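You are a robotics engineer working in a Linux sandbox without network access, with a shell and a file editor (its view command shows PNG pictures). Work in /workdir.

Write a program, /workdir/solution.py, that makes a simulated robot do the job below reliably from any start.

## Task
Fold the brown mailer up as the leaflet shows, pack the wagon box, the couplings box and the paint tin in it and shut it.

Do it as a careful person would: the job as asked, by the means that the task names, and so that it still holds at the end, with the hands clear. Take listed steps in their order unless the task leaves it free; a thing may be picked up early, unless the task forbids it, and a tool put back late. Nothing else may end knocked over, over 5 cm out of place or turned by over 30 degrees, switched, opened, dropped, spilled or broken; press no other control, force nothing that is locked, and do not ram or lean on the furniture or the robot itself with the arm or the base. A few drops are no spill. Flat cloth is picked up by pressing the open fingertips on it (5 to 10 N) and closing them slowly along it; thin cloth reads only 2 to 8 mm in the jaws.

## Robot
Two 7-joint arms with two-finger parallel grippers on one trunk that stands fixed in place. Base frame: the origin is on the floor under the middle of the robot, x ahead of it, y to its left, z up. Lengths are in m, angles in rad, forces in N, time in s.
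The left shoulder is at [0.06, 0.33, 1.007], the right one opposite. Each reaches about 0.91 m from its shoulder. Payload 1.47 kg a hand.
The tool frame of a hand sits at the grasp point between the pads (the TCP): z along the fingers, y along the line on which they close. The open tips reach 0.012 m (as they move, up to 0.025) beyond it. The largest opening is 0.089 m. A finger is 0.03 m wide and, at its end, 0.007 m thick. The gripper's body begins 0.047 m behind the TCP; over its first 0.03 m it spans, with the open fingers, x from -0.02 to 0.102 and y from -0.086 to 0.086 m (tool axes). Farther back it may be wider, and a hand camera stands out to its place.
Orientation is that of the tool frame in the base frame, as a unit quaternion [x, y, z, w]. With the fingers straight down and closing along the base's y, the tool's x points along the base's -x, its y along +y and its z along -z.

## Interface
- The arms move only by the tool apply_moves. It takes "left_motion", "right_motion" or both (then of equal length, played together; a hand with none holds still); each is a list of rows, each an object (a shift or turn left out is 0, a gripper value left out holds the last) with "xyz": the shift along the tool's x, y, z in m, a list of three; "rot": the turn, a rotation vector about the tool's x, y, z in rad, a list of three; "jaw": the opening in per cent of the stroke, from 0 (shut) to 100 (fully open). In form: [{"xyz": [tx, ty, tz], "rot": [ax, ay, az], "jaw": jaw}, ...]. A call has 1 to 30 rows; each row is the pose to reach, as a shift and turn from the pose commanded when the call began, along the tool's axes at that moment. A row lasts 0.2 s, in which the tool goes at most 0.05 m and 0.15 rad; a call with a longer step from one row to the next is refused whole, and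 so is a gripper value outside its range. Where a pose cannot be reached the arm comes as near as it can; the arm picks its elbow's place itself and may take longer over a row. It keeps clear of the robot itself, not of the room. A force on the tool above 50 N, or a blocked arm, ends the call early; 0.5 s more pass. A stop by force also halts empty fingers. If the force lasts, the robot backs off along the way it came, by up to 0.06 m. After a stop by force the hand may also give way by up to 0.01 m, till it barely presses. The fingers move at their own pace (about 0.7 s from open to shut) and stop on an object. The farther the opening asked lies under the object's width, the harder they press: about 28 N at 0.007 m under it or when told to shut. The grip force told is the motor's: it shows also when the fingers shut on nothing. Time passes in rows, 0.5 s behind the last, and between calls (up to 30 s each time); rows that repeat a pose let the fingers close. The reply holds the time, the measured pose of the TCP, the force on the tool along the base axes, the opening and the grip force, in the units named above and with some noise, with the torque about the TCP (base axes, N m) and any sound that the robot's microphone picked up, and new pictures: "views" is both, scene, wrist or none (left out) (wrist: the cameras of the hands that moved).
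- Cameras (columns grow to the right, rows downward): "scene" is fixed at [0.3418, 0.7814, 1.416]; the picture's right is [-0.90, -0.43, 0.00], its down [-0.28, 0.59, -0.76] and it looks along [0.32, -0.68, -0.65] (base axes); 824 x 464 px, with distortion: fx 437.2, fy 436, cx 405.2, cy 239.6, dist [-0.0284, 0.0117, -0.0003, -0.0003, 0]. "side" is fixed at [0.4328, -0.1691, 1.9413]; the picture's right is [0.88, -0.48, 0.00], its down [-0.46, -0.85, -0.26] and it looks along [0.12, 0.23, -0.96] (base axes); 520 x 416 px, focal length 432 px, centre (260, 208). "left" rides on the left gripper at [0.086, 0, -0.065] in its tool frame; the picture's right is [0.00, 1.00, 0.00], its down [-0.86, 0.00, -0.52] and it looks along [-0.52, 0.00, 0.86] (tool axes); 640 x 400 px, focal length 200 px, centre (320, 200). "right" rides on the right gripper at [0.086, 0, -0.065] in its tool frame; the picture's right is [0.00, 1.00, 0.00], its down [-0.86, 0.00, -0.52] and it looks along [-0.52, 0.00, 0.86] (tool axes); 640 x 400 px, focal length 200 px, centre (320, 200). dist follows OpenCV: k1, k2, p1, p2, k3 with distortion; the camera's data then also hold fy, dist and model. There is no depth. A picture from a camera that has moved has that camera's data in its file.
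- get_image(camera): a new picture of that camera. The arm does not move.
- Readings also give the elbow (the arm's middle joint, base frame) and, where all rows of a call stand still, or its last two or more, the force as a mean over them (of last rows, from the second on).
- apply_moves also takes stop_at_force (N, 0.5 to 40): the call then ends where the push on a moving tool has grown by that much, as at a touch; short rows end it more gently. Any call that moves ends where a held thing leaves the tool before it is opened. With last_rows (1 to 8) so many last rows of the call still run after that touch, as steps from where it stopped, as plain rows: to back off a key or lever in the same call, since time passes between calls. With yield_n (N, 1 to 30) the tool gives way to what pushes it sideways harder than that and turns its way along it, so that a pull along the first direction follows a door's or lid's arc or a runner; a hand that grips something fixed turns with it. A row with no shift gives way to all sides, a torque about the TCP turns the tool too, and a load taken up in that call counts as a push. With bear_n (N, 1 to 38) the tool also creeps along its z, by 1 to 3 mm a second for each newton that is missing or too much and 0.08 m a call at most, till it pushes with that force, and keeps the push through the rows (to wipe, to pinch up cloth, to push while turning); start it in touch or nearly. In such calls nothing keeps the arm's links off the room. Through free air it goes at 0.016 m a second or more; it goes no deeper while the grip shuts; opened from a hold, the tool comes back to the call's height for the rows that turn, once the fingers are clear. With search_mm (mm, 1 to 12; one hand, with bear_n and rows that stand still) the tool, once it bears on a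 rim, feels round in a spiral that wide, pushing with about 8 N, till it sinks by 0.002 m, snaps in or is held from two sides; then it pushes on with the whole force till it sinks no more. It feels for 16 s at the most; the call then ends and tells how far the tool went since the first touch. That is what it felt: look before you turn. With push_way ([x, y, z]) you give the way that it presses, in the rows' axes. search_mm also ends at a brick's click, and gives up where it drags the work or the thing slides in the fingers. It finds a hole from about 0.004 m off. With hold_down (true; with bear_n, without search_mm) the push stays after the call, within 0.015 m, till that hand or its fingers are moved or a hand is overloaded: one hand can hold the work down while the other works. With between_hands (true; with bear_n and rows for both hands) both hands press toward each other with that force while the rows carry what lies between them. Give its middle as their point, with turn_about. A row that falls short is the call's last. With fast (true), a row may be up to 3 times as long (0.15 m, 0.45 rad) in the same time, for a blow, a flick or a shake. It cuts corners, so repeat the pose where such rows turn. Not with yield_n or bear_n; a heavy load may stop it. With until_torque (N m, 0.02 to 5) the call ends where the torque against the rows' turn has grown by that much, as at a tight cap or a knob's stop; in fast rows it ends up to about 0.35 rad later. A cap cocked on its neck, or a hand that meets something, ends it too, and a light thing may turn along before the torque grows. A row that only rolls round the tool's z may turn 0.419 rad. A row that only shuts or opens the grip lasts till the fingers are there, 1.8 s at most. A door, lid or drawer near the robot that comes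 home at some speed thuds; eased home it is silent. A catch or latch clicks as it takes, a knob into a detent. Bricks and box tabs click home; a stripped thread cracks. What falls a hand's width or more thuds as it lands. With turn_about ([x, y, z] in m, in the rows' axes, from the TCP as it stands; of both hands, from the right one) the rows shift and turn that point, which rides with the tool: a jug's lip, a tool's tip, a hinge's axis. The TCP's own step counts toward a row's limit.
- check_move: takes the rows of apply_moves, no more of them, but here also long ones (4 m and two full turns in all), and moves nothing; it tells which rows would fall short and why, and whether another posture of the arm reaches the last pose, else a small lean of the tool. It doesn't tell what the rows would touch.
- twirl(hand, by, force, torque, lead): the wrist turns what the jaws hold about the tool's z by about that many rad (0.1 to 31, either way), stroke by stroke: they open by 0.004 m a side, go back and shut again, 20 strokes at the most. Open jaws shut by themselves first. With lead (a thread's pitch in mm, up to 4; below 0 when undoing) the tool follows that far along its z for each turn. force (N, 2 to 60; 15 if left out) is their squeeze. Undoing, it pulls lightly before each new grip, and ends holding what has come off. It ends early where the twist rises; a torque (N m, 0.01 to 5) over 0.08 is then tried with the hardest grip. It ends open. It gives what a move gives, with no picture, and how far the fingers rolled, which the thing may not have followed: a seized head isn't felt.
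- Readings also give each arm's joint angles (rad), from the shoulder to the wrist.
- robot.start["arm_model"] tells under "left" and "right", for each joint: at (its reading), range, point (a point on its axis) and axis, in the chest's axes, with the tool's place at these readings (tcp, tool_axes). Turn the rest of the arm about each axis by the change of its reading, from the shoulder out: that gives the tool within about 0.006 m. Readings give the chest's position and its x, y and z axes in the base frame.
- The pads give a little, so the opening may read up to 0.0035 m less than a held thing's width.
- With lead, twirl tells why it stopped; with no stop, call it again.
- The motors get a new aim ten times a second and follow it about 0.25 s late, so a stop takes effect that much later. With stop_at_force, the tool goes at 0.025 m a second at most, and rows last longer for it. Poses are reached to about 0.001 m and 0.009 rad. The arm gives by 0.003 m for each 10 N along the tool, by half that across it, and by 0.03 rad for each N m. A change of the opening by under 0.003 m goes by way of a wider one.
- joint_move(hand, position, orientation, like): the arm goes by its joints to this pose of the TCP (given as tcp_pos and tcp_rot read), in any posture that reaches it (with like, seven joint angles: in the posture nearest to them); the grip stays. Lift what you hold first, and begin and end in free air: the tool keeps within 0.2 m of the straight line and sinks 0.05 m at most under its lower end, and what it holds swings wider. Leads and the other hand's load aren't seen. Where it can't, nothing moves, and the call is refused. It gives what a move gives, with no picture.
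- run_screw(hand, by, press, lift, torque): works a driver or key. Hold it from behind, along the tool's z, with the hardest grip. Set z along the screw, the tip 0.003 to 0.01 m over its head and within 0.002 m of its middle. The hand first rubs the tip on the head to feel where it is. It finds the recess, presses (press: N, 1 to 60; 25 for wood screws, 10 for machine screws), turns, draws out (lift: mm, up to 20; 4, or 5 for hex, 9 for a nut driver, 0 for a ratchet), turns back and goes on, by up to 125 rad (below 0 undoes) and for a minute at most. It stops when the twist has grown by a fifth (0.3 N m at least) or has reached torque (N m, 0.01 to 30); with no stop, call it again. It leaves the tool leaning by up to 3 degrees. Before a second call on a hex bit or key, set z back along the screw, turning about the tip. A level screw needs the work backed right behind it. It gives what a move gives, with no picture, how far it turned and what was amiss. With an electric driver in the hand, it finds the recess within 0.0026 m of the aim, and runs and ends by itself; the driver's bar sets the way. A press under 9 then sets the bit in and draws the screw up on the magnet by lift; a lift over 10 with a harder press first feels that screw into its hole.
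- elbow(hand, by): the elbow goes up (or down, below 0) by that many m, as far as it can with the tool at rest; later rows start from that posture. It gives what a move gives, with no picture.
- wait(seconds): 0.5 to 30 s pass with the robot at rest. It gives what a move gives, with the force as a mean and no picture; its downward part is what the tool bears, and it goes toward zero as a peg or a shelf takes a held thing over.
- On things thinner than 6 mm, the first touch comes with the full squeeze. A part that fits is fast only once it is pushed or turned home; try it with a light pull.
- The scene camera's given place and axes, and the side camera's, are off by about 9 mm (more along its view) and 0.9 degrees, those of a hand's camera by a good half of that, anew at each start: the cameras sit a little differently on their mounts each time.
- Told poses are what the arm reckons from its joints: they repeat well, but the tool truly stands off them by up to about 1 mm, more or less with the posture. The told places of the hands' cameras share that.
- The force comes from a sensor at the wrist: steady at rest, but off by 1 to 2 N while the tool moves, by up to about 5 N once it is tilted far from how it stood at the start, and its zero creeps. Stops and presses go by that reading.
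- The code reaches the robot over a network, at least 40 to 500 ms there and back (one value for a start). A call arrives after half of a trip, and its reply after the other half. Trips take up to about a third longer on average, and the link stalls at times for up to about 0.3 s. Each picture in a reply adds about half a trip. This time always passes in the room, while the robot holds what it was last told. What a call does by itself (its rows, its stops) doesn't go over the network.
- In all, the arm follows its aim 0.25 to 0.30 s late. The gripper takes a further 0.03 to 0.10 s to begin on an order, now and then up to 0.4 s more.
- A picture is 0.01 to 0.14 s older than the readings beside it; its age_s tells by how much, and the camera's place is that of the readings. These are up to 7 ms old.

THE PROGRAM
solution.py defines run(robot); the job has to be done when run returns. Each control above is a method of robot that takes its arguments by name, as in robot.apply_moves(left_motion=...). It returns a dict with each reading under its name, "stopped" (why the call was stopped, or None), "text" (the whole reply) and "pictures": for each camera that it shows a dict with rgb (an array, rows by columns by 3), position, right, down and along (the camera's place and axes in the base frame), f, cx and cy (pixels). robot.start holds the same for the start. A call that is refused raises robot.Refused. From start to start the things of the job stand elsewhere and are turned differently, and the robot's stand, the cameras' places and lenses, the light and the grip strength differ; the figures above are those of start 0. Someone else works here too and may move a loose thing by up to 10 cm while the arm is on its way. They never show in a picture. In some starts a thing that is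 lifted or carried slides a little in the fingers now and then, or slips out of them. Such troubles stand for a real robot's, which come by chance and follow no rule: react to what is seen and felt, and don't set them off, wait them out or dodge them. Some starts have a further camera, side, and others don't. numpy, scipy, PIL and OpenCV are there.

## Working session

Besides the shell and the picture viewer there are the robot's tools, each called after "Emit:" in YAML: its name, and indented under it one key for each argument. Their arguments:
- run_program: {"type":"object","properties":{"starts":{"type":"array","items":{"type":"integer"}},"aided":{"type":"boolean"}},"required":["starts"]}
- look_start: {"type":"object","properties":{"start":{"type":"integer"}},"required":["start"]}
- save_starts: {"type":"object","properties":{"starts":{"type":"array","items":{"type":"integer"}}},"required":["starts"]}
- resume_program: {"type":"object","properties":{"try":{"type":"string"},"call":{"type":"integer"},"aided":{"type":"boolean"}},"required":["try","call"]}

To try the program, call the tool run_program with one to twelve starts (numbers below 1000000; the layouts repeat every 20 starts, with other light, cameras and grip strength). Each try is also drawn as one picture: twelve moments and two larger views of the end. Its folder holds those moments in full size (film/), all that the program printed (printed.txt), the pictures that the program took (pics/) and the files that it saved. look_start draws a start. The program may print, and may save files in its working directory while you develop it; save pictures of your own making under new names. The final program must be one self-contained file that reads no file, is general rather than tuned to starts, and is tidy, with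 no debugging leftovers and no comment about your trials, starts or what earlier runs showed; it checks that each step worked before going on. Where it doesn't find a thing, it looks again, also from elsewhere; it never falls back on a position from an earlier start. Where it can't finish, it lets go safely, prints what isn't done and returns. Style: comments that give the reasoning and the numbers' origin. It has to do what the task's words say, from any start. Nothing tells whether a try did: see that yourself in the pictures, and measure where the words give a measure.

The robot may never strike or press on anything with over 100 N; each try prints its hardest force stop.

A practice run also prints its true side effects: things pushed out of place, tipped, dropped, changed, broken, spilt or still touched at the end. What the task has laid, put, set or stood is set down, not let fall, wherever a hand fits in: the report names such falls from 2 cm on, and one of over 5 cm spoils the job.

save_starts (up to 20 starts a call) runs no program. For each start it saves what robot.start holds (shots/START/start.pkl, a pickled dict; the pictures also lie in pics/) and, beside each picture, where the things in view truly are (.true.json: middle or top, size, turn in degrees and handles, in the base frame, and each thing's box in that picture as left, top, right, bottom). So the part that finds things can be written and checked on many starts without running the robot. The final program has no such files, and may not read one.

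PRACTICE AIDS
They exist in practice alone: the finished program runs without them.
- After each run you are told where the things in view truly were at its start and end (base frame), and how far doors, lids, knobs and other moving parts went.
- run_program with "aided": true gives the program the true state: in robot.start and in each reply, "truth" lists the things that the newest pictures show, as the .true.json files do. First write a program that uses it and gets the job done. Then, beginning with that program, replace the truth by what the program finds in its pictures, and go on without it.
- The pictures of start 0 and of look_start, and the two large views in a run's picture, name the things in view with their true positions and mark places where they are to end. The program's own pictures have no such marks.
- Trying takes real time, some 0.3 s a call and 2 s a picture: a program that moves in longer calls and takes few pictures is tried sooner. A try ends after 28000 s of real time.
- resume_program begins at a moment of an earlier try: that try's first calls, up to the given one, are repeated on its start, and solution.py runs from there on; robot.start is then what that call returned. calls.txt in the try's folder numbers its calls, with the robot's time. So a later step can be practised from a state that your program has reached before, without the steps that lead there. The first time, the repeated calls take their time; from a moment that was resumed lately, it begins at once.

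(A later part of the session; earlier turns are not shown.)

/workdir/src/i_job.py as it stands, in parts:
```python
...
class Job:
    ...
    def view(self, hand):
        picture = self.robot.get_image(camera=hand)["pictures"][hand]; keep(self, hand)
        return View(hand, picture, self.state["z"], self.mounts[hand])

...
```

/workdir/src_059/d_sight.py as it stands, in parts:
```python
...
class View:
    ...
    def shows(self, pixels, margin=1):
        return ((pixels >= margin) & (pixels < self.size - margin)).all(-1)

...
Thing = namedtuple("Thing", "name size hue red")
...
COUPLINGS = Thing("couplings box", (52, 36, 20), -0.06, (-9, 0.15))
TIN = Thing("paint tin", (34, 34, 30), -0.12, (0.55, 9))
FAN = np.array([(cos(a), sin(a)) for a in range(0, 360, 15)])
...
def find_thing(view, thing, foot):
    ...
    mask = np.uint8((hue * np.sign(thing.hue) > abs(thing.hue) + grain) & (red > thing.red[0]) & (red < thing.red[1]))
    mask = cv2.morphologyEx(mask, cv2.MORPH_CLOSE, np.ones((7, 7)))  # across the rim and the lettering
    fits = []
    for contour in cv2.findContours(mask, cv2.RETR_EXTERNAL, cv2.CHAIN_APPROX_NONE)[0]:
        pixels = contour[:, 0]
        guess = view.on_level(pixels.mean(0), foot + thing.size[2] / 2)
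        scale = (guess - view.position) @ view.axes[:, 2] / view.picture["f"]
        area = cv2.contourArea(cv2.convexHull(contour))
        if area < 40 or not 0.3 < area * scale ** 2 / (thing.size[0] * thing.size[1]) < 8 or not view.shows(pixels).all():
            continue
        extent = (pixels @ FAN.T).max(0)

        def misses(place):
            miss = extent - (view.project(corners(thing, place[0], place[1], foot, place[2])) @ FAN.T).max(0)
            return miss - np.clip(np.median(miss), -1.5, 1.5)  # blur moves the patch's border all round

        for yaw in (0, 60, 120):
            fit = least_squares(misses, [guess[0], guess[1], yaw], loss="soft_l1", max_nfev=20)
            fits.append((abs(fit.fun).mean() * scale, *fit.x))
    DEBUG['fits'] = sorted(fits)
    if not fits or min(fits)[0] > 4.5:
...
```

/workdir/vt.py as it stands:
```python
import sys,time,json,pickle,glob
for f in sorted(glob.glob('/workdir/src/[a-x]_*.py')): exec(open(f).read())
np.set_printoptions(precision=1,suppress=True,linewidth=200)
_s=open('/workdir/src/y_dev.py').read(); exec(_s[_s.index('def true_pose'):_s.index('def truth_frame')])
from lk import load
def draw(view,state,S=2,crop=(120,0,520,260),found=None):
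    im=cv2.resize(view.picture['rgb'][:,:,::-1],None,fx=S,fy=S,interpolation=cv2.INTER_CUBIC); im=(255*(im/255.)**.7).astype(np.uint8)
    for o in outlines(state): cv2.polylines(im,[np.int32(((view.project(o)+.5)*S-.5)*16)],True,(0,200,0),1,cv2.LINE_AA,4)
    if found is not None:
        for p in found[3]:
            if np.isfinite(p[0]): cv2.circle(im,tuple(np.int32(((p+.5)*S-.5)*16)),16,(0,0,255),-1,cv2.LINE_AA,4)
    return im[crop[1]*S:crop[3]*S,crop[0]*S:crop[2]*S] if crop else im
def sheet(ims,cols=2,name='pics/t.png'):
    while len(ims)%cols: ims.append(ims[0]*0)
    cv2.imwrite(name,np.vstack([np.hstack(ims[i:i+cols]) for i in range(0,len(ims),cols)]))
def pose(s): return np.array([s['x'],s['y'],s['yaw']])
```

```bash
cd /workdir && cat src/i_job.py src/y_dev.py; cat g8.py; cat ls_
```

```text
# ---------------------------------------------------------------------------------------------
# The job: each step is followed by a look, and done again if the look doesn't bear it out.

TABLE = 740.0  # a desk's usual height: a first guess, which the pictures and a touch correct
WALLS_AND_LID = ("back", "lid", "tuck", "front")


def viewpoint(hand, camera, lean):
    """The hand's camera 360 mm from the mailer and `lean` degrees to its own side, where the folded
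    walls stand out against the table. The mailer shows 12 degrees off the fingers' line, clear of them."""
    R = tool(camera, lean, SIDE[hand] * U)
    return Pose(np.array([0, 30, 60]) - R @ (360 * np.array([-sin(12), 0, cos(12)]) + [86, 0, -65]), R, 0)


def is_curled(state, hand):
    """Whether the side wall's far end is high enough for a finger to get under it."""
    return state[hand + " outer"] + state[hand + " top"] / 2 > 16


class Job:
    def __init__(self, robot):
        self.robot, self.rig = robot, Rig(robot)
        self.mounts = {hand: np.zeros(6) for hand in HANDS}
        self.state = flat_state(450, 180, TABLE, SQUARE)
        self.table_edge = None
        self.goods = {}
        self.work_place = None

    def view(self, hand):
        picture = self.robot.get_image(camera=hand)["pictures"][hand]; keep(self, hand)
        return View(hand, picture, self.state["z"], self.mounts[hand])

    def views(self, left, right):
        """A picture from each side of the mailer, with the cameras on these sides of the hands."""
        rig = self.rig
        rig.origin = np.array([np.clip(self.state["x"], 400, 500), np.clip(self.state["y"], 100, 250), self.state["z"]])
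        rig.axes = rot(W, SQUARE)
        # From 30 degrees a far wall hides a lid that is ajar by up to 10 degrees; from 55, by 4.
        lean = 55 if self.state["lid"] > 120 else 30
        rig.ready(left=viewpoint("left", left, lean), right=viewpoint("right", right, lean))
        return [self.view(hand) for hand in HANDS]

    def adopt(self, state):
        self.state = state
        self.rig.origin, self.rig.axes = np.array([state["x"], state["y"], state["z"]]), rot(W, state["yaw"]); report(self)

    def look_for_blank(self, sides=((V, V),)):
        """Find the flat blank wherever it lies, from more places until it shows."""
        views = []
        for x, y in ((self.state["x"], self.state["y"]), (500, 250), (400, 100)):
            self.state.update(x=x, y=y)
            for left, right in sides:
                views += self.views(left, right)
            state, score = find_blank(views, self.state["z"])
            state, share = refine(views, state, PLACE); log('blank', score, share)
            if score > 0.6:
                self.adopt(state)
                return views
            sides = ((V, -V), (-V, V))
        raise Trouble("the flat mailer is not to be seen")

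    def calibrate(self, views, free):
        """The blank's known outline shows how the hands' cameras really sit on their mounts."""
        for _ in range(2):
            self.state, share = refine(views, self.state, free, self.mounts)
        self.adopt(self.state); log('calibrated', share, self.mounts)

    def look(self, free=WALLS_AND_LID, sides=(V, V), *outcomes):
        """Find the mailer again. Each outcome gives the creases that a step may have changed. If
        none fits, look from the other sides too, farther round and with all creases free."""
        guesses = [dict(self.state, **outcome) for outcome in outcomes] + [self.state]
        views = self.views(*sides)
        state, share = fit_mailer(views, guesses, free); log('share', round(share, 2), DEBUG['fits'])
        if share < 0.7:
            views += self.views(-sides[0], -sides[1])
            state, share = fit_mailer(views, guesses, free, span=120); log('share', round(share, 2), DEBUG['fits'])
        if share < 0.7:
            state, share = fit_mailer(views, [state], list(PANELS)[1:], fold=60); log('share', round(share, 2), DEBUG['fits'])
        if share < 0.5:
            raise Trouble("the mailer is not to be seen")
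        self.adopt(state)

    def attempt(self, act, done, *looking):
        """Act and look until `done`. A step that breaks off may still have done its work."""
        for _ in range(4):
            try:
                act()
            except Trouble as trouble:
                print("Broke off:", trouble); broke(trouble)
                self.rig.retreat()
            self.look(*looking)
            if done(self.state):
                return
        raise Trouble("four attempts failed")

    def sight(self, view, thing):
        """Note where the thing stands, if the view shows it."""
        found = find_thing(view, thing, self.state["z"] + BOARD)
        if found and is_in_tray(self.rig.axes.T @ (found[0] - self.rig.origin)):
            found = find_thing(view, thing, self.state["z"] + CARD)
        log(thing.name, found and (self.rig.axes.T @ (found[0] - self.rig.origin), round(found[1])))
        if found:
            self.goods[thing] = found
        return bool(found)

    def look_for_goods(self, things, tray=False):
        """Look into the tray, if asked, and over the table on the right, from more places until these things have shown."""
        rig, missing = self.rig, list(things)
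        poses = [tip_at((u, v, 170), tool(-U), 60) for u, v in ((30, -10), (70, -25)) if tray]
        poses += [rig.from_base(tip_at((x, y, self.state["z"] + 300), tool(V), 60))
                  for x, y in ((520, -160), (400, -230), (600, -60), (600, -300), (380, -30))]
        for pose in poses:
            rig.ready(right=pose)
            view = self.view("right")
            missing = [thing for thing in missing if not self.sight(view, thing)]
            if not missing:
                return
        raise Trouble("the %s is not to be seen" % missing[0].name)

    def clear_of_goods(self, x, y, room):
        """`y`, or farther left if goods stand less than `room` to the right of a mailer at `x`."""
        return max([y] + [place[1] + room for place, _ in self.goods.values()
                          if place[0] < x + 140 and not is_in_tray(self.rig.axes.T @ (place - self.rig.origin))])

    def is_at(self, x, y, distance, turn):
        return np.hypot(self.state["x"] - x, self.state["y"] - y) < distance and abs(wrap(self.state["yaw"] - SQUARE)) < turn

    def bring_to_work_place(self):
        """The folding moves need the mailer where both arms reach all round it."""
        for _ in range(3):
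            if self.is_at(*self.work_place, 30, 9) and self.state["x"] > self.table_edge + 48:
                return
            drag(self.rig, self.state, *self.work_place)
            self.state.update(x=self.work_place[0], y=self.work_place[1], yaw=SQUARE)
            self.look()

    def lay_out(self):
        rig = self.rig
        start = [View(name, picture, TABLE) for name, picture in self.robot.start["pictures"].items()]
        self.state = find_blank(start, TABLE)[0]
        views = self.look_for_blank(((V, -V), (-V, V)))
        self.calibrate(views, PLACE + ("z",))
        self.table_edge = find_table_edge(views, self.state)
        self.look_for_goods(PACKING)
        # The leaflet stands behind the blank, so the blank goes no more than 20 mm farther back than
        # it lies; at 440 the left hand just reaches behind it. The right hand needs 320 mm of room.
        x = min(np.vstack(outlines(self.state))[:, 0].max() + 20 - 283, max(440, self.table_edge + 18))
        y = self.clear_of_goods(x, np.interp(x, (340, 440, 450), (160, 220, 255)), 310); log('edge', self.table_edge, 'flat at', x, y)
        for _ in range(14):
            if self.is_at(x, y, 30, 10) and self.table_edge + 6 < self.state["x"] < x + 12:
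                break
            try:
                slide_blank(rig, x, y, self.table_edge + 15)
            except Trouble as trouble:
                print("Broke off:", trouble); broke(trouble)
                rig.retreat()
            self.look_for_blank()
        self.state["z"] = feel_table(rig)
        self.adopt(self.state)
        views = [self.view(hand) for hand in HANDS]
        rig.ready(**{hand: tip_at((SIDE[hand] * 130, 30, 170), tool(SIDE[hand] * U)) for hand in HANDS})
        views += [self.view(hand) for hand in HANDS]
        views += self.look_for_blank(((-V, V), (V, -V)))
        self.calibrate(views, PLACE)
        x = max(440, self.table_edge + 65)
        self.work_place = x, self.clear_of_goods(x, 220, 320); log('work at', self.work_place)

    def raise_back_wall(self):
        self.attempt(lambda: back_wall(self.rig), lambda state: state["back"] > 55,
                     WALLS_AND_LID[:3], (V, V), dict(back=68, lid=79, tuck=80))

    def raise_front_wall(self):
        def act():
            self.bring_to_work_place()
            front_wall(self.rig)

        self.attempt(act, lambda state: state["front"] > 55, WALLS_AND_LID, (V, -V), dict(front=70))

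    def fold_ears(self, hand):
        rig, holder = self.rig, OTHER[hand]
        ears = (hand + " back ear", hand + " front ear")

        def act():
            self.bring_to_work_place()
            ready(rig, **{hand: V, holder: SIDE[holder] * U})
            hold_base(rig, holder, *((45, 20) if hand == "right" else ()))
            for name, end in zip(ears, (1, -1)):
                if self.state[name] < 60:
                    ear(rig, hand, end, self.state[PANELS[name].parent])
            leave(rig, hand, 10)
            leave(rig, holder, 100)

        self.attempt(act, lambda state: min(state[name] for name in ears) > 60, WALLS_AND_LID + ears,
                     (-V, V) if hand == "left" else (V, V), dict.fromkeys(ears, 80), {ears[0]: 80}, {ears[1]: 80})

    def curl_left_side(self):
        """Once the front and back walls stand upright, the ears' lower edges would pin a flat side wall down."""
        rig, chain = self.rig, ("left outer", "left top")

        def act():
            self.bring_to_work_place()
            ready(rig, left=V, right=U)
            hold_base(rig, "right")
            curl_side(rig, "left")
            leave(rig, "left", 10)
            leave(rig, "right", 100)

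        self.attempt(act, lambda state: is_curled(state, "left"), WALLS_AND_LID + chain, (-V, V), dict.fromkeys(chain, 20))

    def bend_lid_back(self):
        def act():
            self.bring_to_work_place()
            lid_back(self.rig, self.state)

        self.attempt(act, lambda state: state["lid"] < state["back"] - 12, WALLS_AND_LID, (V, -V), dict(lid=42, tuck=60))

    def lock_side(self, hand):
        rig, holder = self.rig, OTHER[hand]
        outer, top, inner = (hand + part for part in (" outer", " top", " inner"))
        locked = {outer: 90, top: 81, inner: 99, hand + " front ear": 90, hand + " back ear": 90,
                  "back": 84, "front": 84, "lid": 61, "tuck": 78}
        clicks, tries = rig.clicks, []

        def act():
            self.bring_to_work_place()
            ready(rig, **{hand: -SIDE[hand] * V, holder: SIDE[holder] * U})
            hold_base(rig, holder)
            if not is_curled(self.state, hand):
                curl_side(rig, hand)
            side_wall(rig, hand, self.state[inner] > 30); log('clicks', rig.clicks - clicks)
            tries.append(rig.clicks - clicks)

        # Both tabs click home. Should the microphone miss that, a wall pressed home three times that stays up will do.
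        self.attempt(act, lambda state: state[outer] > 82 and (rig.clicks >= clicks + 2 or len(tries) > 2),
                     WALLS_AND_LID + (outer,), (-V, V), locked, {outer: 52, top: 46, inner: 65})

    def is_packed(self, thing, distance=10, turn=12):
        """Whether the thing stands near enough to its place to leave room for the others."""
        place, yaw = self.goods[thing]
        off = (self.rig.axes.T @ (place - self.rig.origin))[:2] - PACKING[thing][0]
        return np.linalg.norm(off) < distance and (thing is TIN or abs(wrap(yaw - self.state["yaw"], 180)) < turn)

    def fetch(self, thing):
        """Look again from just over the thing, in case it has been moved, and pack it."""
        rig = self.rig

        def grip():
            return grip_on(rig, thing, *self.goods[thing], [at[0] for other, at in self.goods.items() if other is not thing])

        for _ in range(4):
            pick, before = grip()[0], self.goods[thing][0]
            rig.ready(right=shifted(pick, 110 * W))
            rig.go(right=shifted(pick._replace(w=min(pick.w + 28, OPEN)), 110 * W))
            if not self.sight(self.view("right"), thing):
                self.look_for_goods([thing], tray=True)
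            if np.linalg.norm(self.goods[thing][0] - before) < 20:
                break
        pack(rig, thing, *grip())

    def pack_goods(self):
        # Nearer the right arm, which has to reach across the box to shut it.
        x = max(430, self.table_edge + 75)
        self.work_place = x, self.clear_of_goods(x, 130, 215)
        self.bring_to_work_place()
        for count, thing in enumerate(PACKING, 1):
            for tries in range(7):
                # A thing that has slipped into the tray and can't be set right may stay if it lies inside.
                if self.is_packed(thing) or tries > 3 and self.is_packed(thing, 40, 90):
                    break
                try:
                    self.fetch(thing)
                except Trouble as trouble:
                    print("Broke off:", trouble); broke(trouble)
                    self.rig.retreat()
                self.look(WALLS_AND_LID[:3], (-V, V))
                self.look_for_goods(list(PACKING)[:count], tray=True)
            else:
                raise Trouble("the %s could not be put in" % thing.name)
        if not all(is_in_tray(self.rig.axes.T @ (place - self.rig.origin)) for place, _ in self.goods.values()):
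            raise Trouble("not all of the goods are in the tray")

    def crease_lid_flaps(self):
        wings = ("left wing", "right wing")
        self.attempt(lambda: crease_flaps(self.rig, self.state["lid"], self.state["tuck"]),
                     lambda state: min(state[name] for name in wings) > 30 and state["tuck"] - state["lid"] > 30,
                     WALLS_AND_LID[:3] + wings, (V, -V), dict(dict.fromkeys(wings, 55), lid=85, tuck=136))

    def put_wings_in(self):
        wings = ("left wing", "right wing")
        self.attempt(lambda: wings_in(self.rig, self.state["lid"]),
                     lambda state: state["lid"] > 120 and min(state[name] for name in wings) > 75,
                     WALLS_AND_LID[:3] + wings, (-V, V), dict(dict.fromkeys(wings, 88), lid=138, tuck=185))

    def shut_lid(self):
        self.attempt(lambda: tuck_in(self.rig), lambda state: state["lid"] > 172,
                     WALLS_AND_LID[:3], (-V, V), dict(lid=180, tuck=267))


def run(robot):
    job = Job(robot)
    steps = [("lay the blank out", job.lay_out),
             ("raise the back wall", job.raise_back_wall),
             ("raise the front wall", job.raise_front_wall),
             ("fold the right ears in", lambda: job.fold_ears("right")),
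             ("fold the left ears in", lambda: job.fold_ears("left")),
             ("curl the left side wall", job.curl_left_side),
             ("bend the lid back", job.bend_lid_back),
             ("lock the right side wall", lambda: job.lock_side("right")),
             ("lock the left side wall", lambda: job.lock_side("left")),
             ("pack the goods", job.pack_goods),
             ("crease the lid's flaps", job.crease_lid_flaps),
             ("put the wings in", job.put_wings_in),
             ("shut the lid", job.shut_lid)]
    steps = begin(job, steps)
    for i, (name, step) in enumerate(steps):
        try:
            mark(job, name)
            step()
        except (Trouble, robot.Refused) as trouble:
            broke(trouble)
            job.rig.retreat()
            print("Stopped: %s. Not done: %s." % (trouble, "; ".join(name for name, _ in steps[i:])))
            return
    print("The mailer is folded, packed and shut.")

import pickle
np.set_printoptions(precision=1, suppress=True, linewidth=200)
_log = open('log.txt', 'w')
def log(*a):
    _log.write(' '.join(str(x) for x in a) + '\n'); _log.flush()
TRUTH = {}
def note(o):
    for t in o.get('truth', []) or []: TRUTH[t['name'].replace('brown mailer ', '')] = t
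def true_pose(T):
    t = T['brown mailer']; c = np.array(t['centre'][:2]) * 1000; y = np.radians(t['yaw'])
    R = np.array([[np.cos(y), -np.sin(y)], [np.sin(y), np.cos(y)]]); A = [[1, 0, 0], [0, 1, 0], [0, 0, 57.3]]; b = [0, 0, 0]
    for n, p in (('front wall', (0, -56.5)), ('back wall', (0, 56.5)), ('left outer wall', (-93.2, 0)), ('right outer wall', (93.2, 0))):
        if n in T:
            q = R @ p; d = np.array(T[n]['pivot'][:2]) * 1000 - c - q
            if abs(d).max() < 2.2:
                A += [[1, 0, -q[1]], [0, 1, q[0]]]; b += list(d)
                A += [[0, 0, 50]]; b += [50 * np.radians(wrap(heading(T[n]['axis']) - t['yaw'], 90))]
    d = np.linalg.lstsq(np.array(A, float), np.array(b, float), rcond=None)[0]
    return np.array([*(c + d[:2]), t['yaw'] + np.degrees(d[2])])
def truth_frame(g): pass
def truth_angles(g=None):
    return {''.join(w[0] for w in n.split()): t['now'] for n, t in TRUTH.items() if 'now' in t}
def say(g, tag, hands=HANDS):
    o = g.reading; note(o)
    tr = sorted(o.get('truth', []) or [], key=lambda t: t['name'])
    a = ' '.join(f"{''.join(w[0] for w in t['name'].split()[2:])}={t['now']:.0f}" for t in tr if 'now' in t and abs(t['now']) > 2.5)
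    m = ' '.join(f"M{np.round(g.axes.T @ (np.array(t['centre']) * 1000 - g.origin))} {wrap(t['yaw'] - heading(g.axes[:, 0])):.0f} {t['tilt']}" for t in tr if t['name'] == 'brown mailer')
    m += ''.join(f' J{h[0]}{np.array(o[h + "_joint angles"])}' for h in HANDS if abs(o[h + '_joint angles'][2]) > 1.5)
    snd = [l for l in o.get('text', '').split('\n') if 'click' in l or 'thud' in l]
    log(f"{tag} t={o['time']:.0f}", *[f"{h[0].upper()} e{np.round(g.sensed(h).p - g.aim(h).p).astype(int)} F{np.round(g.force(h)).astype(int)} w{g.sensed(h).w:.0f}" for h in hands if np.linalg.norm(g.force(h)) > 1.5 or np.linalg.norm(g.sensed(h).p - g.aim(h).p) > 2.5], '|', a, m, '|', o.get('stopped') or '', *snd)
def heard(o):
    l = [l for l in o.get('text', '').split('\n') if l and not l.startswith(('left_', 'right_', 'time', 'chest', 'truth', 'left joints', 'right joints', 'stopped', 'stops so'))]
    if l: log('HEARD', l)
_n = [0]; _calls = [0]; _seen = {}; _shots = []
class Counted:
    def __init__(s, r): s._r = r; s.start = r.start; s.Refused = r.Refused; s.last = r.start
    def __getattr__(s, k):
        def f(**kw):
            _calls[0] += 1; s.last = getattr(s._r, k)(**kw); return s.last
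        return f
def keep(job, cam):
    o = job.robot.last; note(o); c = dict(o['pictures'][cam]); T = {t['name'].replace('brown mailer ', ''): t for t in o.get('truth', []) or []}
    _seen.update(T); c['png'] = cv2.imencode('.png', c.pop('rgb'))[1]
    pickle.dump(dict(pictures={cam: c}, truth=T, state=dict(job.state), mounts=dict(job.mounts)), open(f'view_{_n[0]:03d}_{cam}.pkl', 'wb')); _n[0] += 1
def short(n): return ''.join(w[0] for w in n.split()) if ' ' in n else n
def report(job):
    s = job.state; e = ''
    if 'brown mailer' in _seen: e = np.array([s['x'], s['y'], s['yaw']]) - true_pose(_seen)
    log(f"LOOK v{_n[0]} t={job.rig.reading['time']:.0f} ({s['x']:.0f},{s['y']:.0f},{s['z']:.1f},{s['yaw']:.0f}) err{e}", *[f'{short(n)}={s[n]:.0f}' for n in PANELS if abs(s[n]) > 2.5]); _seen.clear()
def broke(e):
    import traceback; log('TROUBLE', e, [l.name + ':' + str(l.lineno) for l in traceback.extract_tb(e.__traceback__)][1:])
def mark(job, name):
    log(f"STEP {name} call={_calls[0]} t={job.rig.reading['time']:.0f}")
    pickle.dump({k: ({t.name: v for t, v in job.goods.items()} if k == 'goods' else getattr(job, k)) for k in ('mounts', 'state', 'table_edge', 'goods', 'work_place')} | dict(call=_calls[0], w={h: job.rig.told[h].w for h in HANDS}), open(f"job_{name.replace(' ', '_')}.pkl", 'wb'))
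def begin(job, steps):
    job.robot = job.rig.robot = Counted(job.robot)
    if RESUME:
        name, blob, _ = min(RESUME, key=lambda r: abs(r[2] - job.robot.start['time'])); d = pickle.loads(blob); _calls[0] = d.pop('call')
        for h, w in d.pop('w').items(): job.rig.told[h] = job.rig.told[h]._replace(w=w)
        d['goods'] = {t: d['goods'][t.name] for t in PACKING if t.name in d['goods']}
        job.__dict__.update(d); job.adopt(job.state)
        steps = steps[[n for n, _ in steps].index(name):]
    return steps[:[n for n, _ in steps].index(UNTIL) + 1] if UNTIL else steps
exec(open('vt.py').read())
# cache views that could show goods
V_=[]
for run in sorted(glob.glob('runs/05[789]_*')):
    fs=sorted(glob.glob(run+'/view_*right.pkl'))
    if 'start29' in run: fs=[f for f in fs if int(f[-13:-10])<64]
    for f in fs:
        d=load(f); p=d['pictures']['right']
        if p['along'][2]<-0.84 and abs(p['right'][2])<0.02 and any(t.name in d['truth'] for t in (WAGON,COUPLINGS,TIN)):
            V_.append((run[5:]+':'+f[-13:-10],View('right',p,d['state']['z'],d['mounts']['right']),d))
print(len(V_))
for T in eval(sys.argv[1]):
    if T.name=='paint tin': TIN=T
    ok=0; miss=[]; bad=[]; err=[]
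    for n,v,d in V_:
        t=d['truth'].get(T.name); c=t and np.array(t['centre'])*1000
        r=find_thing(v,T,c[2]-T.size[2]/2 if t else d['state']['z']+6)
        vis=t and v.shows(v.project(corners(T,c[0],c[1],c[2]-15,t['yaw'])),3).all() and np.hypot(*(c-v.position)[:2])<220
        if r and t and np.hypot(*(r[0]-c)[:2])<12: ok+=1; err+=[np.hypot(*(r[0]-c)[:2])] if vis else []
        elif r: bad.append((n,t and round(np.hypot(*(r[0]-c)[:2]))))
        elif vis: miss.append(n)
    print(T,ok,'err %.1f %.1f'%(np.mean(err),max(err)),'miss',len(miss),miss[:7],'bad',len(bad),bad[:7])
#!/usr/bin/env python3
# ls_ run : per start, looks per step and troubles
import sys,glob,re
for d in sorted(glob.glob(f'/workdir/runs/{sys.argv[1]}_*'),key=lambda d:int(d.split('start')[1])):
    out=[]; step=None
    for l in open(d+'/log.txt'):
        if l.startswith('STEP'): step=[''.join(w[0] for w in l.split(' call')[0].split()[1:] if w!='the'),0,'']; out.append(step)
        elif l.startswith('LOOK') and step: step[1]+=1
        elif l.startswith('TROUBLE'): step[2]+='T'+('f' if 'limit' in l else 's' if 'short' in l else 'd' if 'left the' in l else '')
        elif l.startswith('RESUME') and 'limit' in l: step[2]+='!'
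    print(d.split('_')[1],*[f'{a}{n if n!=1 else ""}{c}' for a,n,c in out if n!=1 or c],'->',out[-1][0])
```

```bash
cd /workdir && python3 - <<'E'
p='src/d_sight.py'; s=open(p).read()
s=s.replace('TIN = Thing("paint tin", (34, 34, 30), -0.12, (0.55, 9))','TIN = Thing("paint tin", (34, 34, 30), -0.07, (0.3, 9))')
s=s.replace('''        if area < 40 or not 0.3 < area * scale ** 2 / (thing.size[0] * thing.size[1]) < 8 or not view.shows(pixels).all():
            continue
''','''        if area < 40 or not 0.3 < area * scale ** 2 / (thing.size[0] * thing.size[1]) < 8 or not view.shows(pixels).all():
            continue
        if np.hypot(*(guess - view.position)[:2]) > 400:  # too far to tell from other things in the room
            continue
''')
open(p,'w').write(s)
E
./mk && python3 smoke.py 2>&1 | tail -3; time python3 g8.py "[WAGON,COUPLINGS,TIN]"
```

```text
built 1504 lines 19:58:42
The mailer is folded, packed and shut.
608.7999999999997
177
Thing(name='wagon box', size=(92, 42, 30), hue=0.06, red=(0.05, 9)) 93 err 1.6 4.1 miss 0 [] bad 0 []
Thing(name='couplings box', size=(52, 36, 20), hue=-0.06, red=(-9, 0.15)) 104 err 1.4 3.9 miss 4 ['057_start5:004', '057_start8:035', '059_start35:004', '059_start36:004'] bad 0 []
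Thing(name='paint tin', size=(34, 34, 30), hue=-0.07, red=(0.3, 9)) 108 err 2.2 6.7 miss 3 ['057_start3:004', '059_start31:004', '059_start36:005'] bad 1 [('059_start31:037', 12)]
real	0m11.567s
user	0m11.182s
sys	0m0.604s
```

Emit:
run_program:
  starts: [49,56,53,50,40,58,43,45,48,47,42,54]
  aided: true

```text
start 49: the program ran to its end; ended at 802 s after 387 calls; force stops 0; side effects: none; picture: runs/060_start49/film.png
truly, at the start (base frame, m): brown mailer middle [0.689, 0.263, 0.741], turned 122.0 degrees; wagon box middle [0.609, -0.276, 0.761], turned -175.0 degrees; brown mailer inside top [0.686, 0.26, 0.743], turned 122.0 degrees; couplings box middle [0.598, -0.196, 0.756], turned 174.0 degrees; paint tin middle [0.617, -0.121, 0.761], turned -179.0 degrees; goods board middle [0.608, -0.201, 0.743], turned -179.0 degrees; brown mailer right lid wing middle [0.487, 0.259, 0.741], turned to 0.0 degrees (shut 90.0, open 0.0); brown mailer tuck flap middle [0.474, 0.127, 0.741], turned to -0.0 degrees (shut 90.0, open 0.0); brown mailer lid middle [0.543, 0.171, 0.741], turned to -0.0 degrees (shut 90.0, open 0.0); brown mailer right back ear middle [0.555, 0.314, 0.741], turned to 0.0 degrees (shut 90.0, open 0.0); brown mailer back wall middle [0.615, 0.216, 0.741], turned to -0.0 degrees (shut 90.0, open 0.0); brown mailer left lid wing middle [0.598, 0.082, 0.741], turned to 0.0 degrees (shut 90.0, open 0.0); brown mailer right outer wall middle [0.623, 0.368, 0.741], turned to -0.0 degrees (shut 90.0, open 0.0); brown mailer right wall top middle [0.605, 0.396, 0.741], turned to 0.0 degrees (shut 90.0, open 0.0); brown mailer left back ear middle [0.678, 0.12, 0.741], turned to 0.0 degrees (shut 90.0, open 0.0); brown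 mailer right inner wall middle [0.587, 0.424, 0.741], turned to 0.0 degrees (shut 90.0, open 0.0)
truly, at the end (base frame, m): brown mailer middle [0.481, 0.132, 0.741], turned -87.0 degrees; wagon box middle [0.461, 0.152, 0.758], turned -87.0 degrees; brown mailer inside top [0.485, 0.132, 0.743], turned -87.0 degrees; couplings box middle [0.508, 0.154, 0.753], turned -87.0 degrees; paint tin middle [0.488, 0.078, 0.758], turned -106.0 degrees; brown mailer right wall top middle [0.486, 0.042, 0.803], turned to 90.1 degrees (shut 90.0, open 0.0); brown mailer left wall top middle [0.476, 0.222, 0.802], turned to 91.5 degrees (shut 90.0, open 0.0); brown mailer right outer wall middle [0.486, 0.039, 0.772], turned to 89.5 degrees (shut 90.0, open 0.0); brown mailer right lid wing middle [0.491, 0.05, 0.779], turned to 88.9 degrees (shut 90.0, open 0.0); brown mailer left back ear middle [0.509, 0.224, 0.772], turned to 89.5 degrees (shut 90.0, open 0.0); brown mailer right back ear middle [0.519, 0.044, 0.772], turned to 89.5 degrees (shut 90.0, open 0.0); brown mailer right inner wall middle [0.486, 0.046, 0.773], turned to 89.2 degrees (shut 90.0, open 0.0); brown mailer left outer wall middle [0.476, 0.226, 0.772], turned to 89.5 degrees (shut 90.0, open 0.0); brown mailer right front ear middle [0.452, 0.04, 0.773], turned to 89.4 degrees (shut 90.0, open 0.0); brown mailer left lid wing middle [0.481, 0.215, 0.779], turned to 88.9 degrees (shut 90.0, open 0.0); brown mailer left inner wall middle [0.476, 0.218, 0.772], turned to 87.9 degrees (shut 90.0, open 0.0)
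truly, parts that move: brown mailer right lid wing turns from 90 (shut) to 0 (open) degrees: 0 at the start, 0 to 110 on the way, 88.9 at the end; brown mailer tuck flap turns from 90 (shut) to 0 (open) degrees: -0 at the start, -0.1 to 120.8 on the way, 84.2 at the end; brown mailer lid turns from 90 (shut) to 0 (open) degrees: -0 at the start, -53.1 to 94.6 on the way, 94.6 at the end; brown mailer right back ear turns from 90 (shut) to 0 (open) degrees: 0 at the start, 0 to 145.4 on the way, 89.5 at the end; brown mailer back wall turns from 90 (shut) to 0 (open) degrees: -0 at the start, -0.2 to 131.5 on the way, 86.7 at the end; brown mailer left lid wing turns from 90 (shut) to 0 (open) degrees: 0 at the start, 0 to 111.9 on the way, 88.9 at the end; brown mailer right outer wall turns from 90 (shut) to 0 (open) degrees: -0 at the start, -0.2 to 90.4 on the way, 89.5 at the end; brown mailer right wall top turns from 90 (shut) to 0 (open) degrees: 0 at the start, 0 to 94 on the way, 90.1 at the end
The mailer is folded, packed and shut.

start 56: the program ran to its end; ended at 705 s after 327 calls; force stops 0; side effects: none; picture: runs/060_start56/film.png
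truly, at the start (base frame, m): brown mailer middle [0.443, 0.224, 0.741], turned -110.0 degrees; wagon box middle [0.458, -0.111, 0.761], turned -19.0 degrees; brown mailer inside top [0.447, 0.223, 0.743], turned -110.0 degrees; couplings box middle [0.436, -0.188, 0.756], turned -30.0 degrees; paint tin middle [0.388, -0.249, 0.761], turned -23.0 degrees; goods board middle [0.429, -0.18, 0.743], turned -23.0 degrees; brown mailer right outer wall middle [0.401, 0.107, 0.741], turned to -0.0 degrees (shut 90.0, open 0.0); brown mailer right back ear middle [0.484, 0.087, 0.741], turned to 0.0 degrees (shut 90.0, open 0.0); brown mailer back wall middle [0.525, 0.194, 0.741], turned to -0.0 degrees (shut 90.0, open 0.0); brown mailer right wall top middle [0.389, 0.076, 0.741], turned to 0.0 degrees (shut 90.0, open 0.0); brown mailer right front ear middle [0.323, 0.145, 0.741], turned to -0.0 degrees (shut 90.0, open 0.0); brown mailer front wall middle [0.361, 0.253, 0.741], turned to 0.0 degrees (shut 90.0, open 0.0); brown mailer right inner wall middle [0.378, 0.044, 0.741], turned to 0.0 degrees (shut 90.0, open 0.0); brown mailer right lid wing middle [0.57, 0.067, 0.741], turned to 0.0 degrees (shut 90.0, open 0.0); brown mailer lid middle [0.605, 0.165, 0.741], turned to -0.0 degrees (shut 90.0, open 0.0); brown mailer left outer wall middle [0.485, 0.341, 0.741], turned to -0.0 degrees (shut 90.0, open 0.0)
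truly, at the end (base frame, m): brown mailer middle [0.404, 0.128, 0.741], turned -86.0 degrees; wagon box middle [0.386, 0.152, 0.758], turned 92.0 degrees; couplings box middle [0.432, 0.153, 0.753], turned 93.0 degrees; paint tin middle [0.41, 0.075, 0.758], turned 57.0 degrees; brown mailer right wall top middle [0.41, 0.038, 0.803], turned to 89.6 degrees (shut 90.0, open 0.0); brown mailer left wall top middle [0.399, 0.218, 0.802], turned to 90.9 degrees (shut 90.0, open 0.0); goods board middle [0.429, -0.18, 0.743], turned -23.0 degrees; brown mailer right outer wall middle [0.41, 0.035, 0.772], turned to 89.5 degrees (shut 90.0, open 0.0); brown mailer right lid wing middle [0.413, 0.046, 0.778], turned to 89.0 degrees (shut 90.0, open 0.0); brown mailer right inner wall middle [0.41, 0.042, 0.773], turned to 89.7 degrees (shut 90.0, open 0.0); brown mailer left back ear middle [0.431, 0.22, 0.771], turned to 89.5 degrees (shut 90.0, open 0.0); brown mailer right front ear middle [0.376, 0.036, 0.772], turned to 89.5 degrees (shut 90.0, open 0.0); brown mailer left outer wall middle [0.399, 0.221, 0.772], turned to 89.5 degrees (shut 90.0, open 0.0); brown mailer left lid wing middle [0.403, 0.211, 0.778], turned to 89.0 degrees (shut 90.0, open 0.0); brown mailer left inner wall middle [0.399, 0.214, 0.772], turned to 88.4 degrees (shut 90.0, open 0.0); brown mailer left front ear middle [0.365, 0.216, 0.772], turned to 89.5 degrees (shut 90.0, open 0.0)
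truly, parts that move: brown mailer right outer wall turns from 90 (shut) to 0 (open) degrees: -0 at the start, -0.1 to 90.4 on the way, 89.5 at the end; brown mailer right back ear turns from 90 (shut) to 0 (open) degrees: 0 at the start, 0 to 146.2 on the way, 89.5 at the end; brown mailer back wall turns from 90 (shut) to 0 (open) degrees: -0 at the start, -0 to 131.9 on the way, 88.1 at the end; brown mailer right wall top turns from 90 (shut) to 0 (open) degrees: 0 at the start, 0 to 99.4 on the way, 89.6 at the end; brown mailer right front ear turns from 90 (shut) to 0 (open) degrees: -0 at the start, -0.1 to 151.7 on the way, 89.5 at the end; brown mailer front wall turns from 90 (shut) to 0 (open) degrees: 0 at the start, 0 to 134.2 on the way, 85.7 at the end; brown mailer right inner wall turns from 90 (shut) to 0 (open) degrees: 0 at the start, 0 to 108.8 on the way, 89.7 at the end; brown mailer right lid wing turns from 90 (shut) to 0 (open) degrees: 0 at the start, 0 to 111.9 on the way, 89 at the end
The mailer is folded, packed and shut.

start 53: the program ran to its end; ended at 808 s after 341 calls; force stops 0; side effects: none; picture: runs/060_start53/film.png
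truly, at the start (base frame, m): brown mailer middle [0.341, 0.262, 0.741], turned -64.0 degrees; wagon box middle [0.448, -0.068, 0.761], turned -14.0 degrees; brown mailer inside top [0.345, 0.264, 0.743], turned -64.0 degrees; couplings box middle [0.433, -0.147, 0.756], turned -25.0 degrees; paint tin middle [0.39, -0.212, 0.761], turned -18.0 degrees; goods board middle [0.425, -0.139, 0.743], turned -18.0 degrees; brown mailer back wall middle [0.42, 0.3, 0.741], turned to -0.0 degrees (shut 90.0, open 0.0); brown mailer right back ear middle [0.468, 0.196, 0.741], turned to 0.0 degrees (shut 90.0, open 0.0); brown mailer right outer wall middle [0.395, 0.151, 0.741], turned to -0.0 degrees (shut 90.0, open 0.0); brown mailer right wall top middle [0.409, 0.12, 0.741], turned to 0.0 degrees (shut 90.0, open 0.0); brown mailer right inner wall middle [0.424, 0.09, 0.741], turned to 0.0 degrees (shut 90.0, open 0.0); brown mailer front wall middle [0.263, 0.225, 0.741], turned to 0.0 degrees (shut 90.0, open 0.0); brown mailer lid middle [0.497, 0.337, 0.741], turned to -0.0 degrees (shut 90.0, open 0.0); brown mailer right front ear middle [0.313, 0.122, 0.741], turned to -0.0 degrees (shut 90.0, open 0.0); brown mailer right lid wing middle [0.542, 0.243, 0.741], turned to 0.0 degrees (shut 90.0, open 0.0); brown mailer left back ear middle [0.369, 0.403, 0.741], turned to 0.0 degrees (shut 90.0, open 0.0)
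truly, at the end (base frame, m): brown mailer middle [0.4, 0.144, 0.741], turned -89.0 degrees; wagon box middle [0.381, 0.165, 0.758], turned 90.0 degrees; brown mailer inside top [0.404, 0.144, 0.743], turned -89.0 degrees; couplings box middle [0.428, 0.166, 0.753], turned 91.0 degrees; paint tin middle [0.401, 0.091, 0.758], turned 52.0 degrees; brown mailer right wall top middle [0.401, 0.053, 0.803], turned to 89.8 degrees (shut 90.0, open 0.0); brown mailer left wall top middle [0.399, 0.234, 0.802], turned to 91.4 degrees (shut 90.0, open 0.0); goods board middle [0.425, -0.139, 0.743], turned -18.0 degrees; brown mailer right outer wall middle [0.401, 0.05, 0.772], turned to 89.5 degrees (shut 90.0, open 0.0); brown mailer right lid wing middle [0.402, 0.061, 0.778], turned to 89.0 degrees (shut 90.0, open 0.0); brown mailer right back ear middle [0.432, 0.054, 0.77], turned to 89.5 degrees (shut 90.0, open 0.0); brown mailer left back ear middle [0.43, 0.234, 0.77], turned to 89.5 degrees (shut 90.0, open 0.0); brown mailer left outer wall middle [0.399, 0.237, 0.772], turned to 89.5 degrees (shut 90.0, open 0.0); brown mailer right inner wall middle [0.401, 0.057, 0.773], turned to 89.5 degrees (shut 90.0, open 0.0); brown mailer left lid wing middle [0.4, 0.226, 0.778], turned to 89.0 degrees (shut 90.0, open 0.0); brown mailer right front ear middle [0.367, 0.053, 0.772], turned to 89.5 degrees (shut 90.0, open 0.0)
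truly, parts that move: brown mailer back wall turns from 90 (shut) to 0 (open) degrees: -0 at the start, -0.2 to 130.6 on the way, 90.5 at the end; brown mailer right back ear turns from 90 (shut) to 0 (open) degrees: 0 at the start, 0 to 143.2 on the way, 89.5 at the end; brown mailer right outer wall turns from 90 (shut) to 0 (open) degrees: -0 at the start, -0.1 to 90.4 on the way, 89.5 at the end; brown mailer right wall top turns from 90 (shut) to 0 (open) degrees: 0 at the start, -0.2 to 99.4 on the way, 89.8 at the end; brown mailer right inner wall turns from 90 (shut) to 0 (open) degrees: 0 at the start, 0 to 109 on the way, 89.5 at the end; brown mailer front wall turns from 90 (shut) to 0 (open) degrees: 0 at the start, 0 to 133.4 on the way, 86.6 at the end; brown mailer lid turns from 90 (shut) to 0 (open) degrees: -0 at the start, -51.9 to 91.6 on the way, 91.6 at the end; brown mailer right front ear turns from 90 (shut) to 0 (open) degrees: -0 at the start, -0 to 153.5 on the way, 89.5 at the end
The mailer is folded, packed and shut.

start 50: the program ran to its end; ended at 750 s after 368 calls; force stops 4, the hardest at 50 N; side effects: none; picture: runs/060_start50/film.png
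truly, at the start (base frame, m): brown mailer middle [0.342, 0.046, 0.741], turned -111.0 degrees; wagon box middle [0.491, -0.269, 0.761], turned 100.0 degrees; brown mailer inside top [0.346, 0.044, 0.743], turned -111.0 degrees; couplings box middle [0.569, -0.25, 0.756], turned 89.0 degrees; paint tin middle [0.646, -0.262, 0.761], turned 96.0 degrees; brown mailer left outer wall middle [0.388, 0.161, 0.741], turned to -0.0 degrees (shut 90.0, open 0.0); brown mailer left back ear middle [0.464, 0.121, 0.741], turned to 0.0 degrees (shut 90.0, open 0.0); brown mailer back wall middle [0.424, 0.014, 0.741], turned to -0.0 degrees (shut 90.0, open 0.0); brown mailer left wall top middle [0.4, 0.193, 0.741], turned to 0.0 degrees (shut 90.0, open 0.0); brown mailer left front ear middle [0.305, 0.184, 0.741], turned to -0.0 degrees (shut 90.0, open 0.0); brown mailer front wall middle [0.262, 0.077, 0.741], turned to 0.0 degrees (shut 90.0, open 0.0); brown mailer left inner wall middle [0.412, 0.224, 0.741], turned to 0.0 degrees (shut 90.0, open 0.0); brown mailer left lid wing middle [0.542, 0.08, 0.741], turned to 0.0 degrees (shut 90.0, open 0.0); brown mailer lid middle [0.503, -0.017, 0.741], turned to -0.0 degrees (shut 90.0, open 0.0); goods board middle [0.565, -0.261, 0.743], turned 96.0 degrees; brown mailer right outer wall middle [0.297, -0.07, 0.741], turned to -0.0 degrees (shut 90.0, open 0.0)
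truly, at the end (base frame, m): brown mailer middle [0.393, 0.13, 0.741], turned -88.0 degrees; wagon box middle [0.375, 0.153, 0.758], turned -89.0 degrees; brown mailer inside top [0.397, 0.13, 0.743], turned -88.0 degrees; couplings box middle [0.423, 0.153, 0.753], turned -89.0 degrees; paint tin middle [0.397, 0.079, 0.758], turned -179.0 degrees; brown mailer right wall top middle [0.396, 0.04, 0.802], turned to 92.9 degrees (shut 90.0, open 0.0); brown mailer left wall top middle [0.391, 0.22, 0.802], turned to 94.1 degrees (shut 90.0, open 0.0); brown mailer right outer wall middle [0.396, 0.036, 0.772], turned to 89.5 degrees (shut 90.0, open 0.0); brown mailer right back ear middle [0.428, 0.041, 0.771], turned to 89.5 degrees (shut 90.0, open 0.0); brown mailer right lid wing middle [0.399, 0.047, 0.778], turned to 89.0 degrees (shut 90.0, open 0.0); brown mailer left back ear middle [0.423, 0.221, 0.771], turned to 89.5 degrees (shut 90.0, open 0.0); brown mailer right inner wall middle [0.396, 0.043, 0.772], turned to 86.4 degrees (shut 90.0, open 0.0); brown mailer left outer wall middle [0.391, 0.223, 0.772], turned to 89.5 degrees (shut 90.0, open 0.0); brown mailer right front ear middle [0.362, 0.039, 0.772], turned to 89.5 degrees (shut 90.0, open 0.0); brown mailer left lid wing middle [0.395, 0.212, 0.778], turned to 89.0 degrees (shut 90.0, open 0.0); brown mailer left inner wall middle [0.391, 0.216, 0.772], turned to 85.2 degrees (shut 90.0, open 0.0)
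truly, parts that move: brown mailer left outer wall turns from 90 (shut) to 0 (open) degrees: -0 at the start, -0 to 90.4 on the way, 89.5 at the end; brown mailer left back ear turns from 90 (shut) to 0 (open) degrees: 0 at the start, 0 to 145.7 on the way, 89.5 at the end; brown mailer back wall turns from 90 (shut) to 0 (open) degrees: -0 at the start, -0 to 131.3 on the way, 88.4 at the end; brown mailer left wall top turns from 90 (shut) to 0 (open) degrees: 0 at the start, 0 to 94.2 on the way, 94.1 at the end; brown mailer left front ear turns from 90 (shut) to 0 (open) degrees: -0 at the start, -0.8 to 151.6 on the way, 89.5 at the end; brown mailer front wall turns from 90 (shut) to 0 (open) degrees: 0 at the start, 0 to 134.7 on the way, 85.9 at the end; brown mailer left inner wall turns from 90 (shut) to 0 (open) degrees: 0 at the start, 0 to 108.3 on the way, 85.2 at the end; brown mailer left lid wing turns from 90 (shut) to 0 (open) degrees: 0 at the start, 0 to 111.6 on the way, 89 at the end
Broke off: stopped in row 4 (right hand): the force on the tool passed its limit at 50 N (the readings are from after the stop); the commanded pose is now the measured one
Broke off: stopped in row 5 (right hand): the force on the tool passed its limit at 50 N (the readings are from after the stop); the commanded pose is now the measured one
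The mailer is folded, packed and shut.

start 40: the program ran to its end; ended at 735 s after 351 calls; force stops 1, the hardest at 50 N; side effects: none; picture: runs/060_start40/film.png
truly, at the start (base frame, m): brown mailer middle [0.564, 0.236, 0.741], turned -76.0 degrees; wagon box middle [0.673, -0.213, 0.761], turned 163.0 degrees; brown mailer inside top [0.568, 0.237, 0.743], turned -76.0 degrees; couplings box middle [0.693, -0.135, 0.756], turned 151.0 degrees; paint tin middle [0.739, -0.072, 0.761], turned 158.0 degrees; brown mailer front wall middle [0.48, 0.216, 0.741], turned to 0.0 degrees (shut 90.0, open 0.0); brown mailer left front ear middle [0.454, 0.328, 0.741], turned to -0.0 degrees (shut 90.0, open 0.0); brown mailer right front ear middle [0.508, 0.105, 0.741], turned to -0.0 degrees (shut 90.0, open 0.0); brown mailer left outer wall middle [0.535, 0.357, 0.741], turned to -0.0 degrees (shut 90.0, open 0.0); brown mailer right outer wall middle [0.593, 0.116, 0.741], turned to -0.0 degrees (shut 90.0, open 0.0); brown mailer left wall top middle [0.527, 0.39, 0.741], turned to 0.0 degrees (shut 90.0, open 0.0); brown mailer right wall top middle [0.601, 0.083, 0.741], turned to 0.0 degrees (shut 90.0, open 0.0); brown mailer back wall middle [0.649, 0.257, 0.741], turned to -0.0 degrees (shut 90.0, open 0.0); brown mailer left inner wall middle [0.519, 0.422, 0.741], turned to 0.0 degrees (shut 90.0, open 0.0); brown mailer right inner wall middle [0.609, 0.051, 0.741], turned to 0.0 degrees (shut 90.0, open 0.0); brown mailer left back ear middle [0.62, 0.368, 0.741], turned to 0.0 degrees (shut 90.0, open 0.0)
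truly, at the end (base frame, m): brown mailer middle [0.434, 0.131, 0.741], turned -89.0 degrees; wagon box middle [0.417, 0.152, 0.758], turned -90.0 degrees; brown mailer inside top [0.438, 0.131, 0.743], turned -89.0 degrees; couplings box middle [0.463, 0.154, 0.753], turned -89.0 degrees; paint tin middle [0.438, 0.077, 0.758], turned -130.0 degrees; brown mailer right wall top middle [0.436, 0.041, 0.802], turned to 92.0 degrees (shut 90.0, open 0.0); brown mailer left wall top middle [0.432, 0.221, 0.802], turned to 93.3 degrees (shut 90.0, open 0.0); brown mailer right outer wall middle [0.437, 0.037, 0.772], turned to 89.5 degrees (shut 90.0, open 0.0); brown mailer right back ear middle [0.469, 0.042, 0.772], turned to 89.5 degrees (shut 90.0, open 0.0); brown mailer right lid wing middle [0.441, 0.049, 0.778], turned to 89.0 degrees (shut 90.0, open 0.0); brown mailer left back ear middle [0.465, 0.222, 0.772], turned to 89.5 degrees (shut 90.0, open 0.0); brown mailer right inner wall middle [0.436, 0.045, 0.772], turned to 87.3 degrees (shut 90.0, open 0.0); brown mailer left outer wall middle [0.432, 0.225, 0.772], turned to 89.5 degrees (shut 90.0, open 0.0); brown mailer right front ear middle [0.402, 0.04, 0.773], turned to 89.4 degrees (shut 90.0, open 0.0); brown mailer left lid wing middle [0.437, 0.213, 0.778], turned to 89.0 degrees (shut 90.0, open 0.0); brown mailer left inner wall middle [0.433, 0.217, 0.772], turned to 86.0 degrees (shut 90.0, open 0.0)
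truly, parts that move: brown mailer front wall turns from 90 (shut) to 0 (open) degrees: 0 at the start, -0.6 to 131.4 on the way, 84.8 at the end; brown mailer left front ear turns from 90 (shut) to 0 (open) degrees: -0 at the start, -0 to 150 on the way, 89.4 at the end; brown mailer right front ear turns from 90 (shut) to 0 (open) degrees: -0 at the start, -0 to 149.8 on the way, 89.4 at the end; brown mailer left outer wall turns from 90 (shut) to 0 (open) degrees: -0 at the start, -0 to 90.4 on the way, 89.5 at the end; brown mailer right outer wall turns from 90 (shut) to 0 (open) degrees: -0 at the start, -0.1 to 90.4 on the way, 89.5 at the end; brown mailer left wall top turns from 90 (shut) to 0 (open) degrees: 0 at the start, -0.2 to 93.7 on the way, 93.3 at the end; brown mailer right wall top turns from 90 (shut) to 0 (open) degrees: 0 at the start, 0 to 99.4 on the way, 92 at the end; brown mailer back wall turns from 90 (shut) to 0 (open) degrees: -0 at the start, -0 to 133 on the way, 87.4 at the end
The mailer is folded, packed and shut.

start 58: the program ran to its end; ended at 743 s after 368 calls; force stops 0; side effects: none; picture: runs/060_start58/film.png
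truly, at the start (base frame, m): brown mailer middle [0.548, 0.24, 0.741], turned -66.0 degrees; wagon box middle [0.561, -0.235, 0.761], turned 109.0 degrees; brown mailer inside top [0.552, 0.242, 0.743], turned -66.0 degrees; couplings box middle [0.636, -0.205, 0.756], turned 98.0 degrees; paint tin middle [0.713, -0.205, 0.761], turned 105.0 degrees; brown mailer front wall middle [0.469, 0.204, 0.741], turned to 0.0 degrees (shut 90.0, open 0.0); brown mailer right front ear middle [0.518, 0.1, 0.741], turned to -0.0 degrees (shut 90.0, open 0.0); brown mailer left front ear middle [0.423, 0.309, 0.741], turned to -0.0 degrees (shut 90.0, open 0.0); brown mailer right outer wall middle [0.6, 0.127, 0.741], turned to -0.0 degrees (shut 90.0, open 0.0); brown mailer left outer wall middle [0.497, 0.353, 0.741], turned to -0.0 degrees (shut 90.0, open 0.0); brown mailer right wall top middle [0.614, 0.096, 0.741], turned to 0.0 degrees (shut 90.0, open 0.0); brown mailer back wall middle [0.628, 0.276, 0.741], turned to -0.0 degrees (shut 90.0, open 0.0); brown mailer left wall top middle [0.483, 0.384, 0.741], turned to 0.0 degrees (shut 90.0, open 0.0); goods board middle [0.633, -0.216, 0.743], turned 105.0 degrees; brown mailer right inner wall middle [0.627, 0.066, 0.741], turned to 0.0 degrees (shut 90.0, open 0.0); brown mailer right back ear middle [0.674, 0.171, 0.741], turned to 0.0 degrees (shut 90.0, open 0.0)
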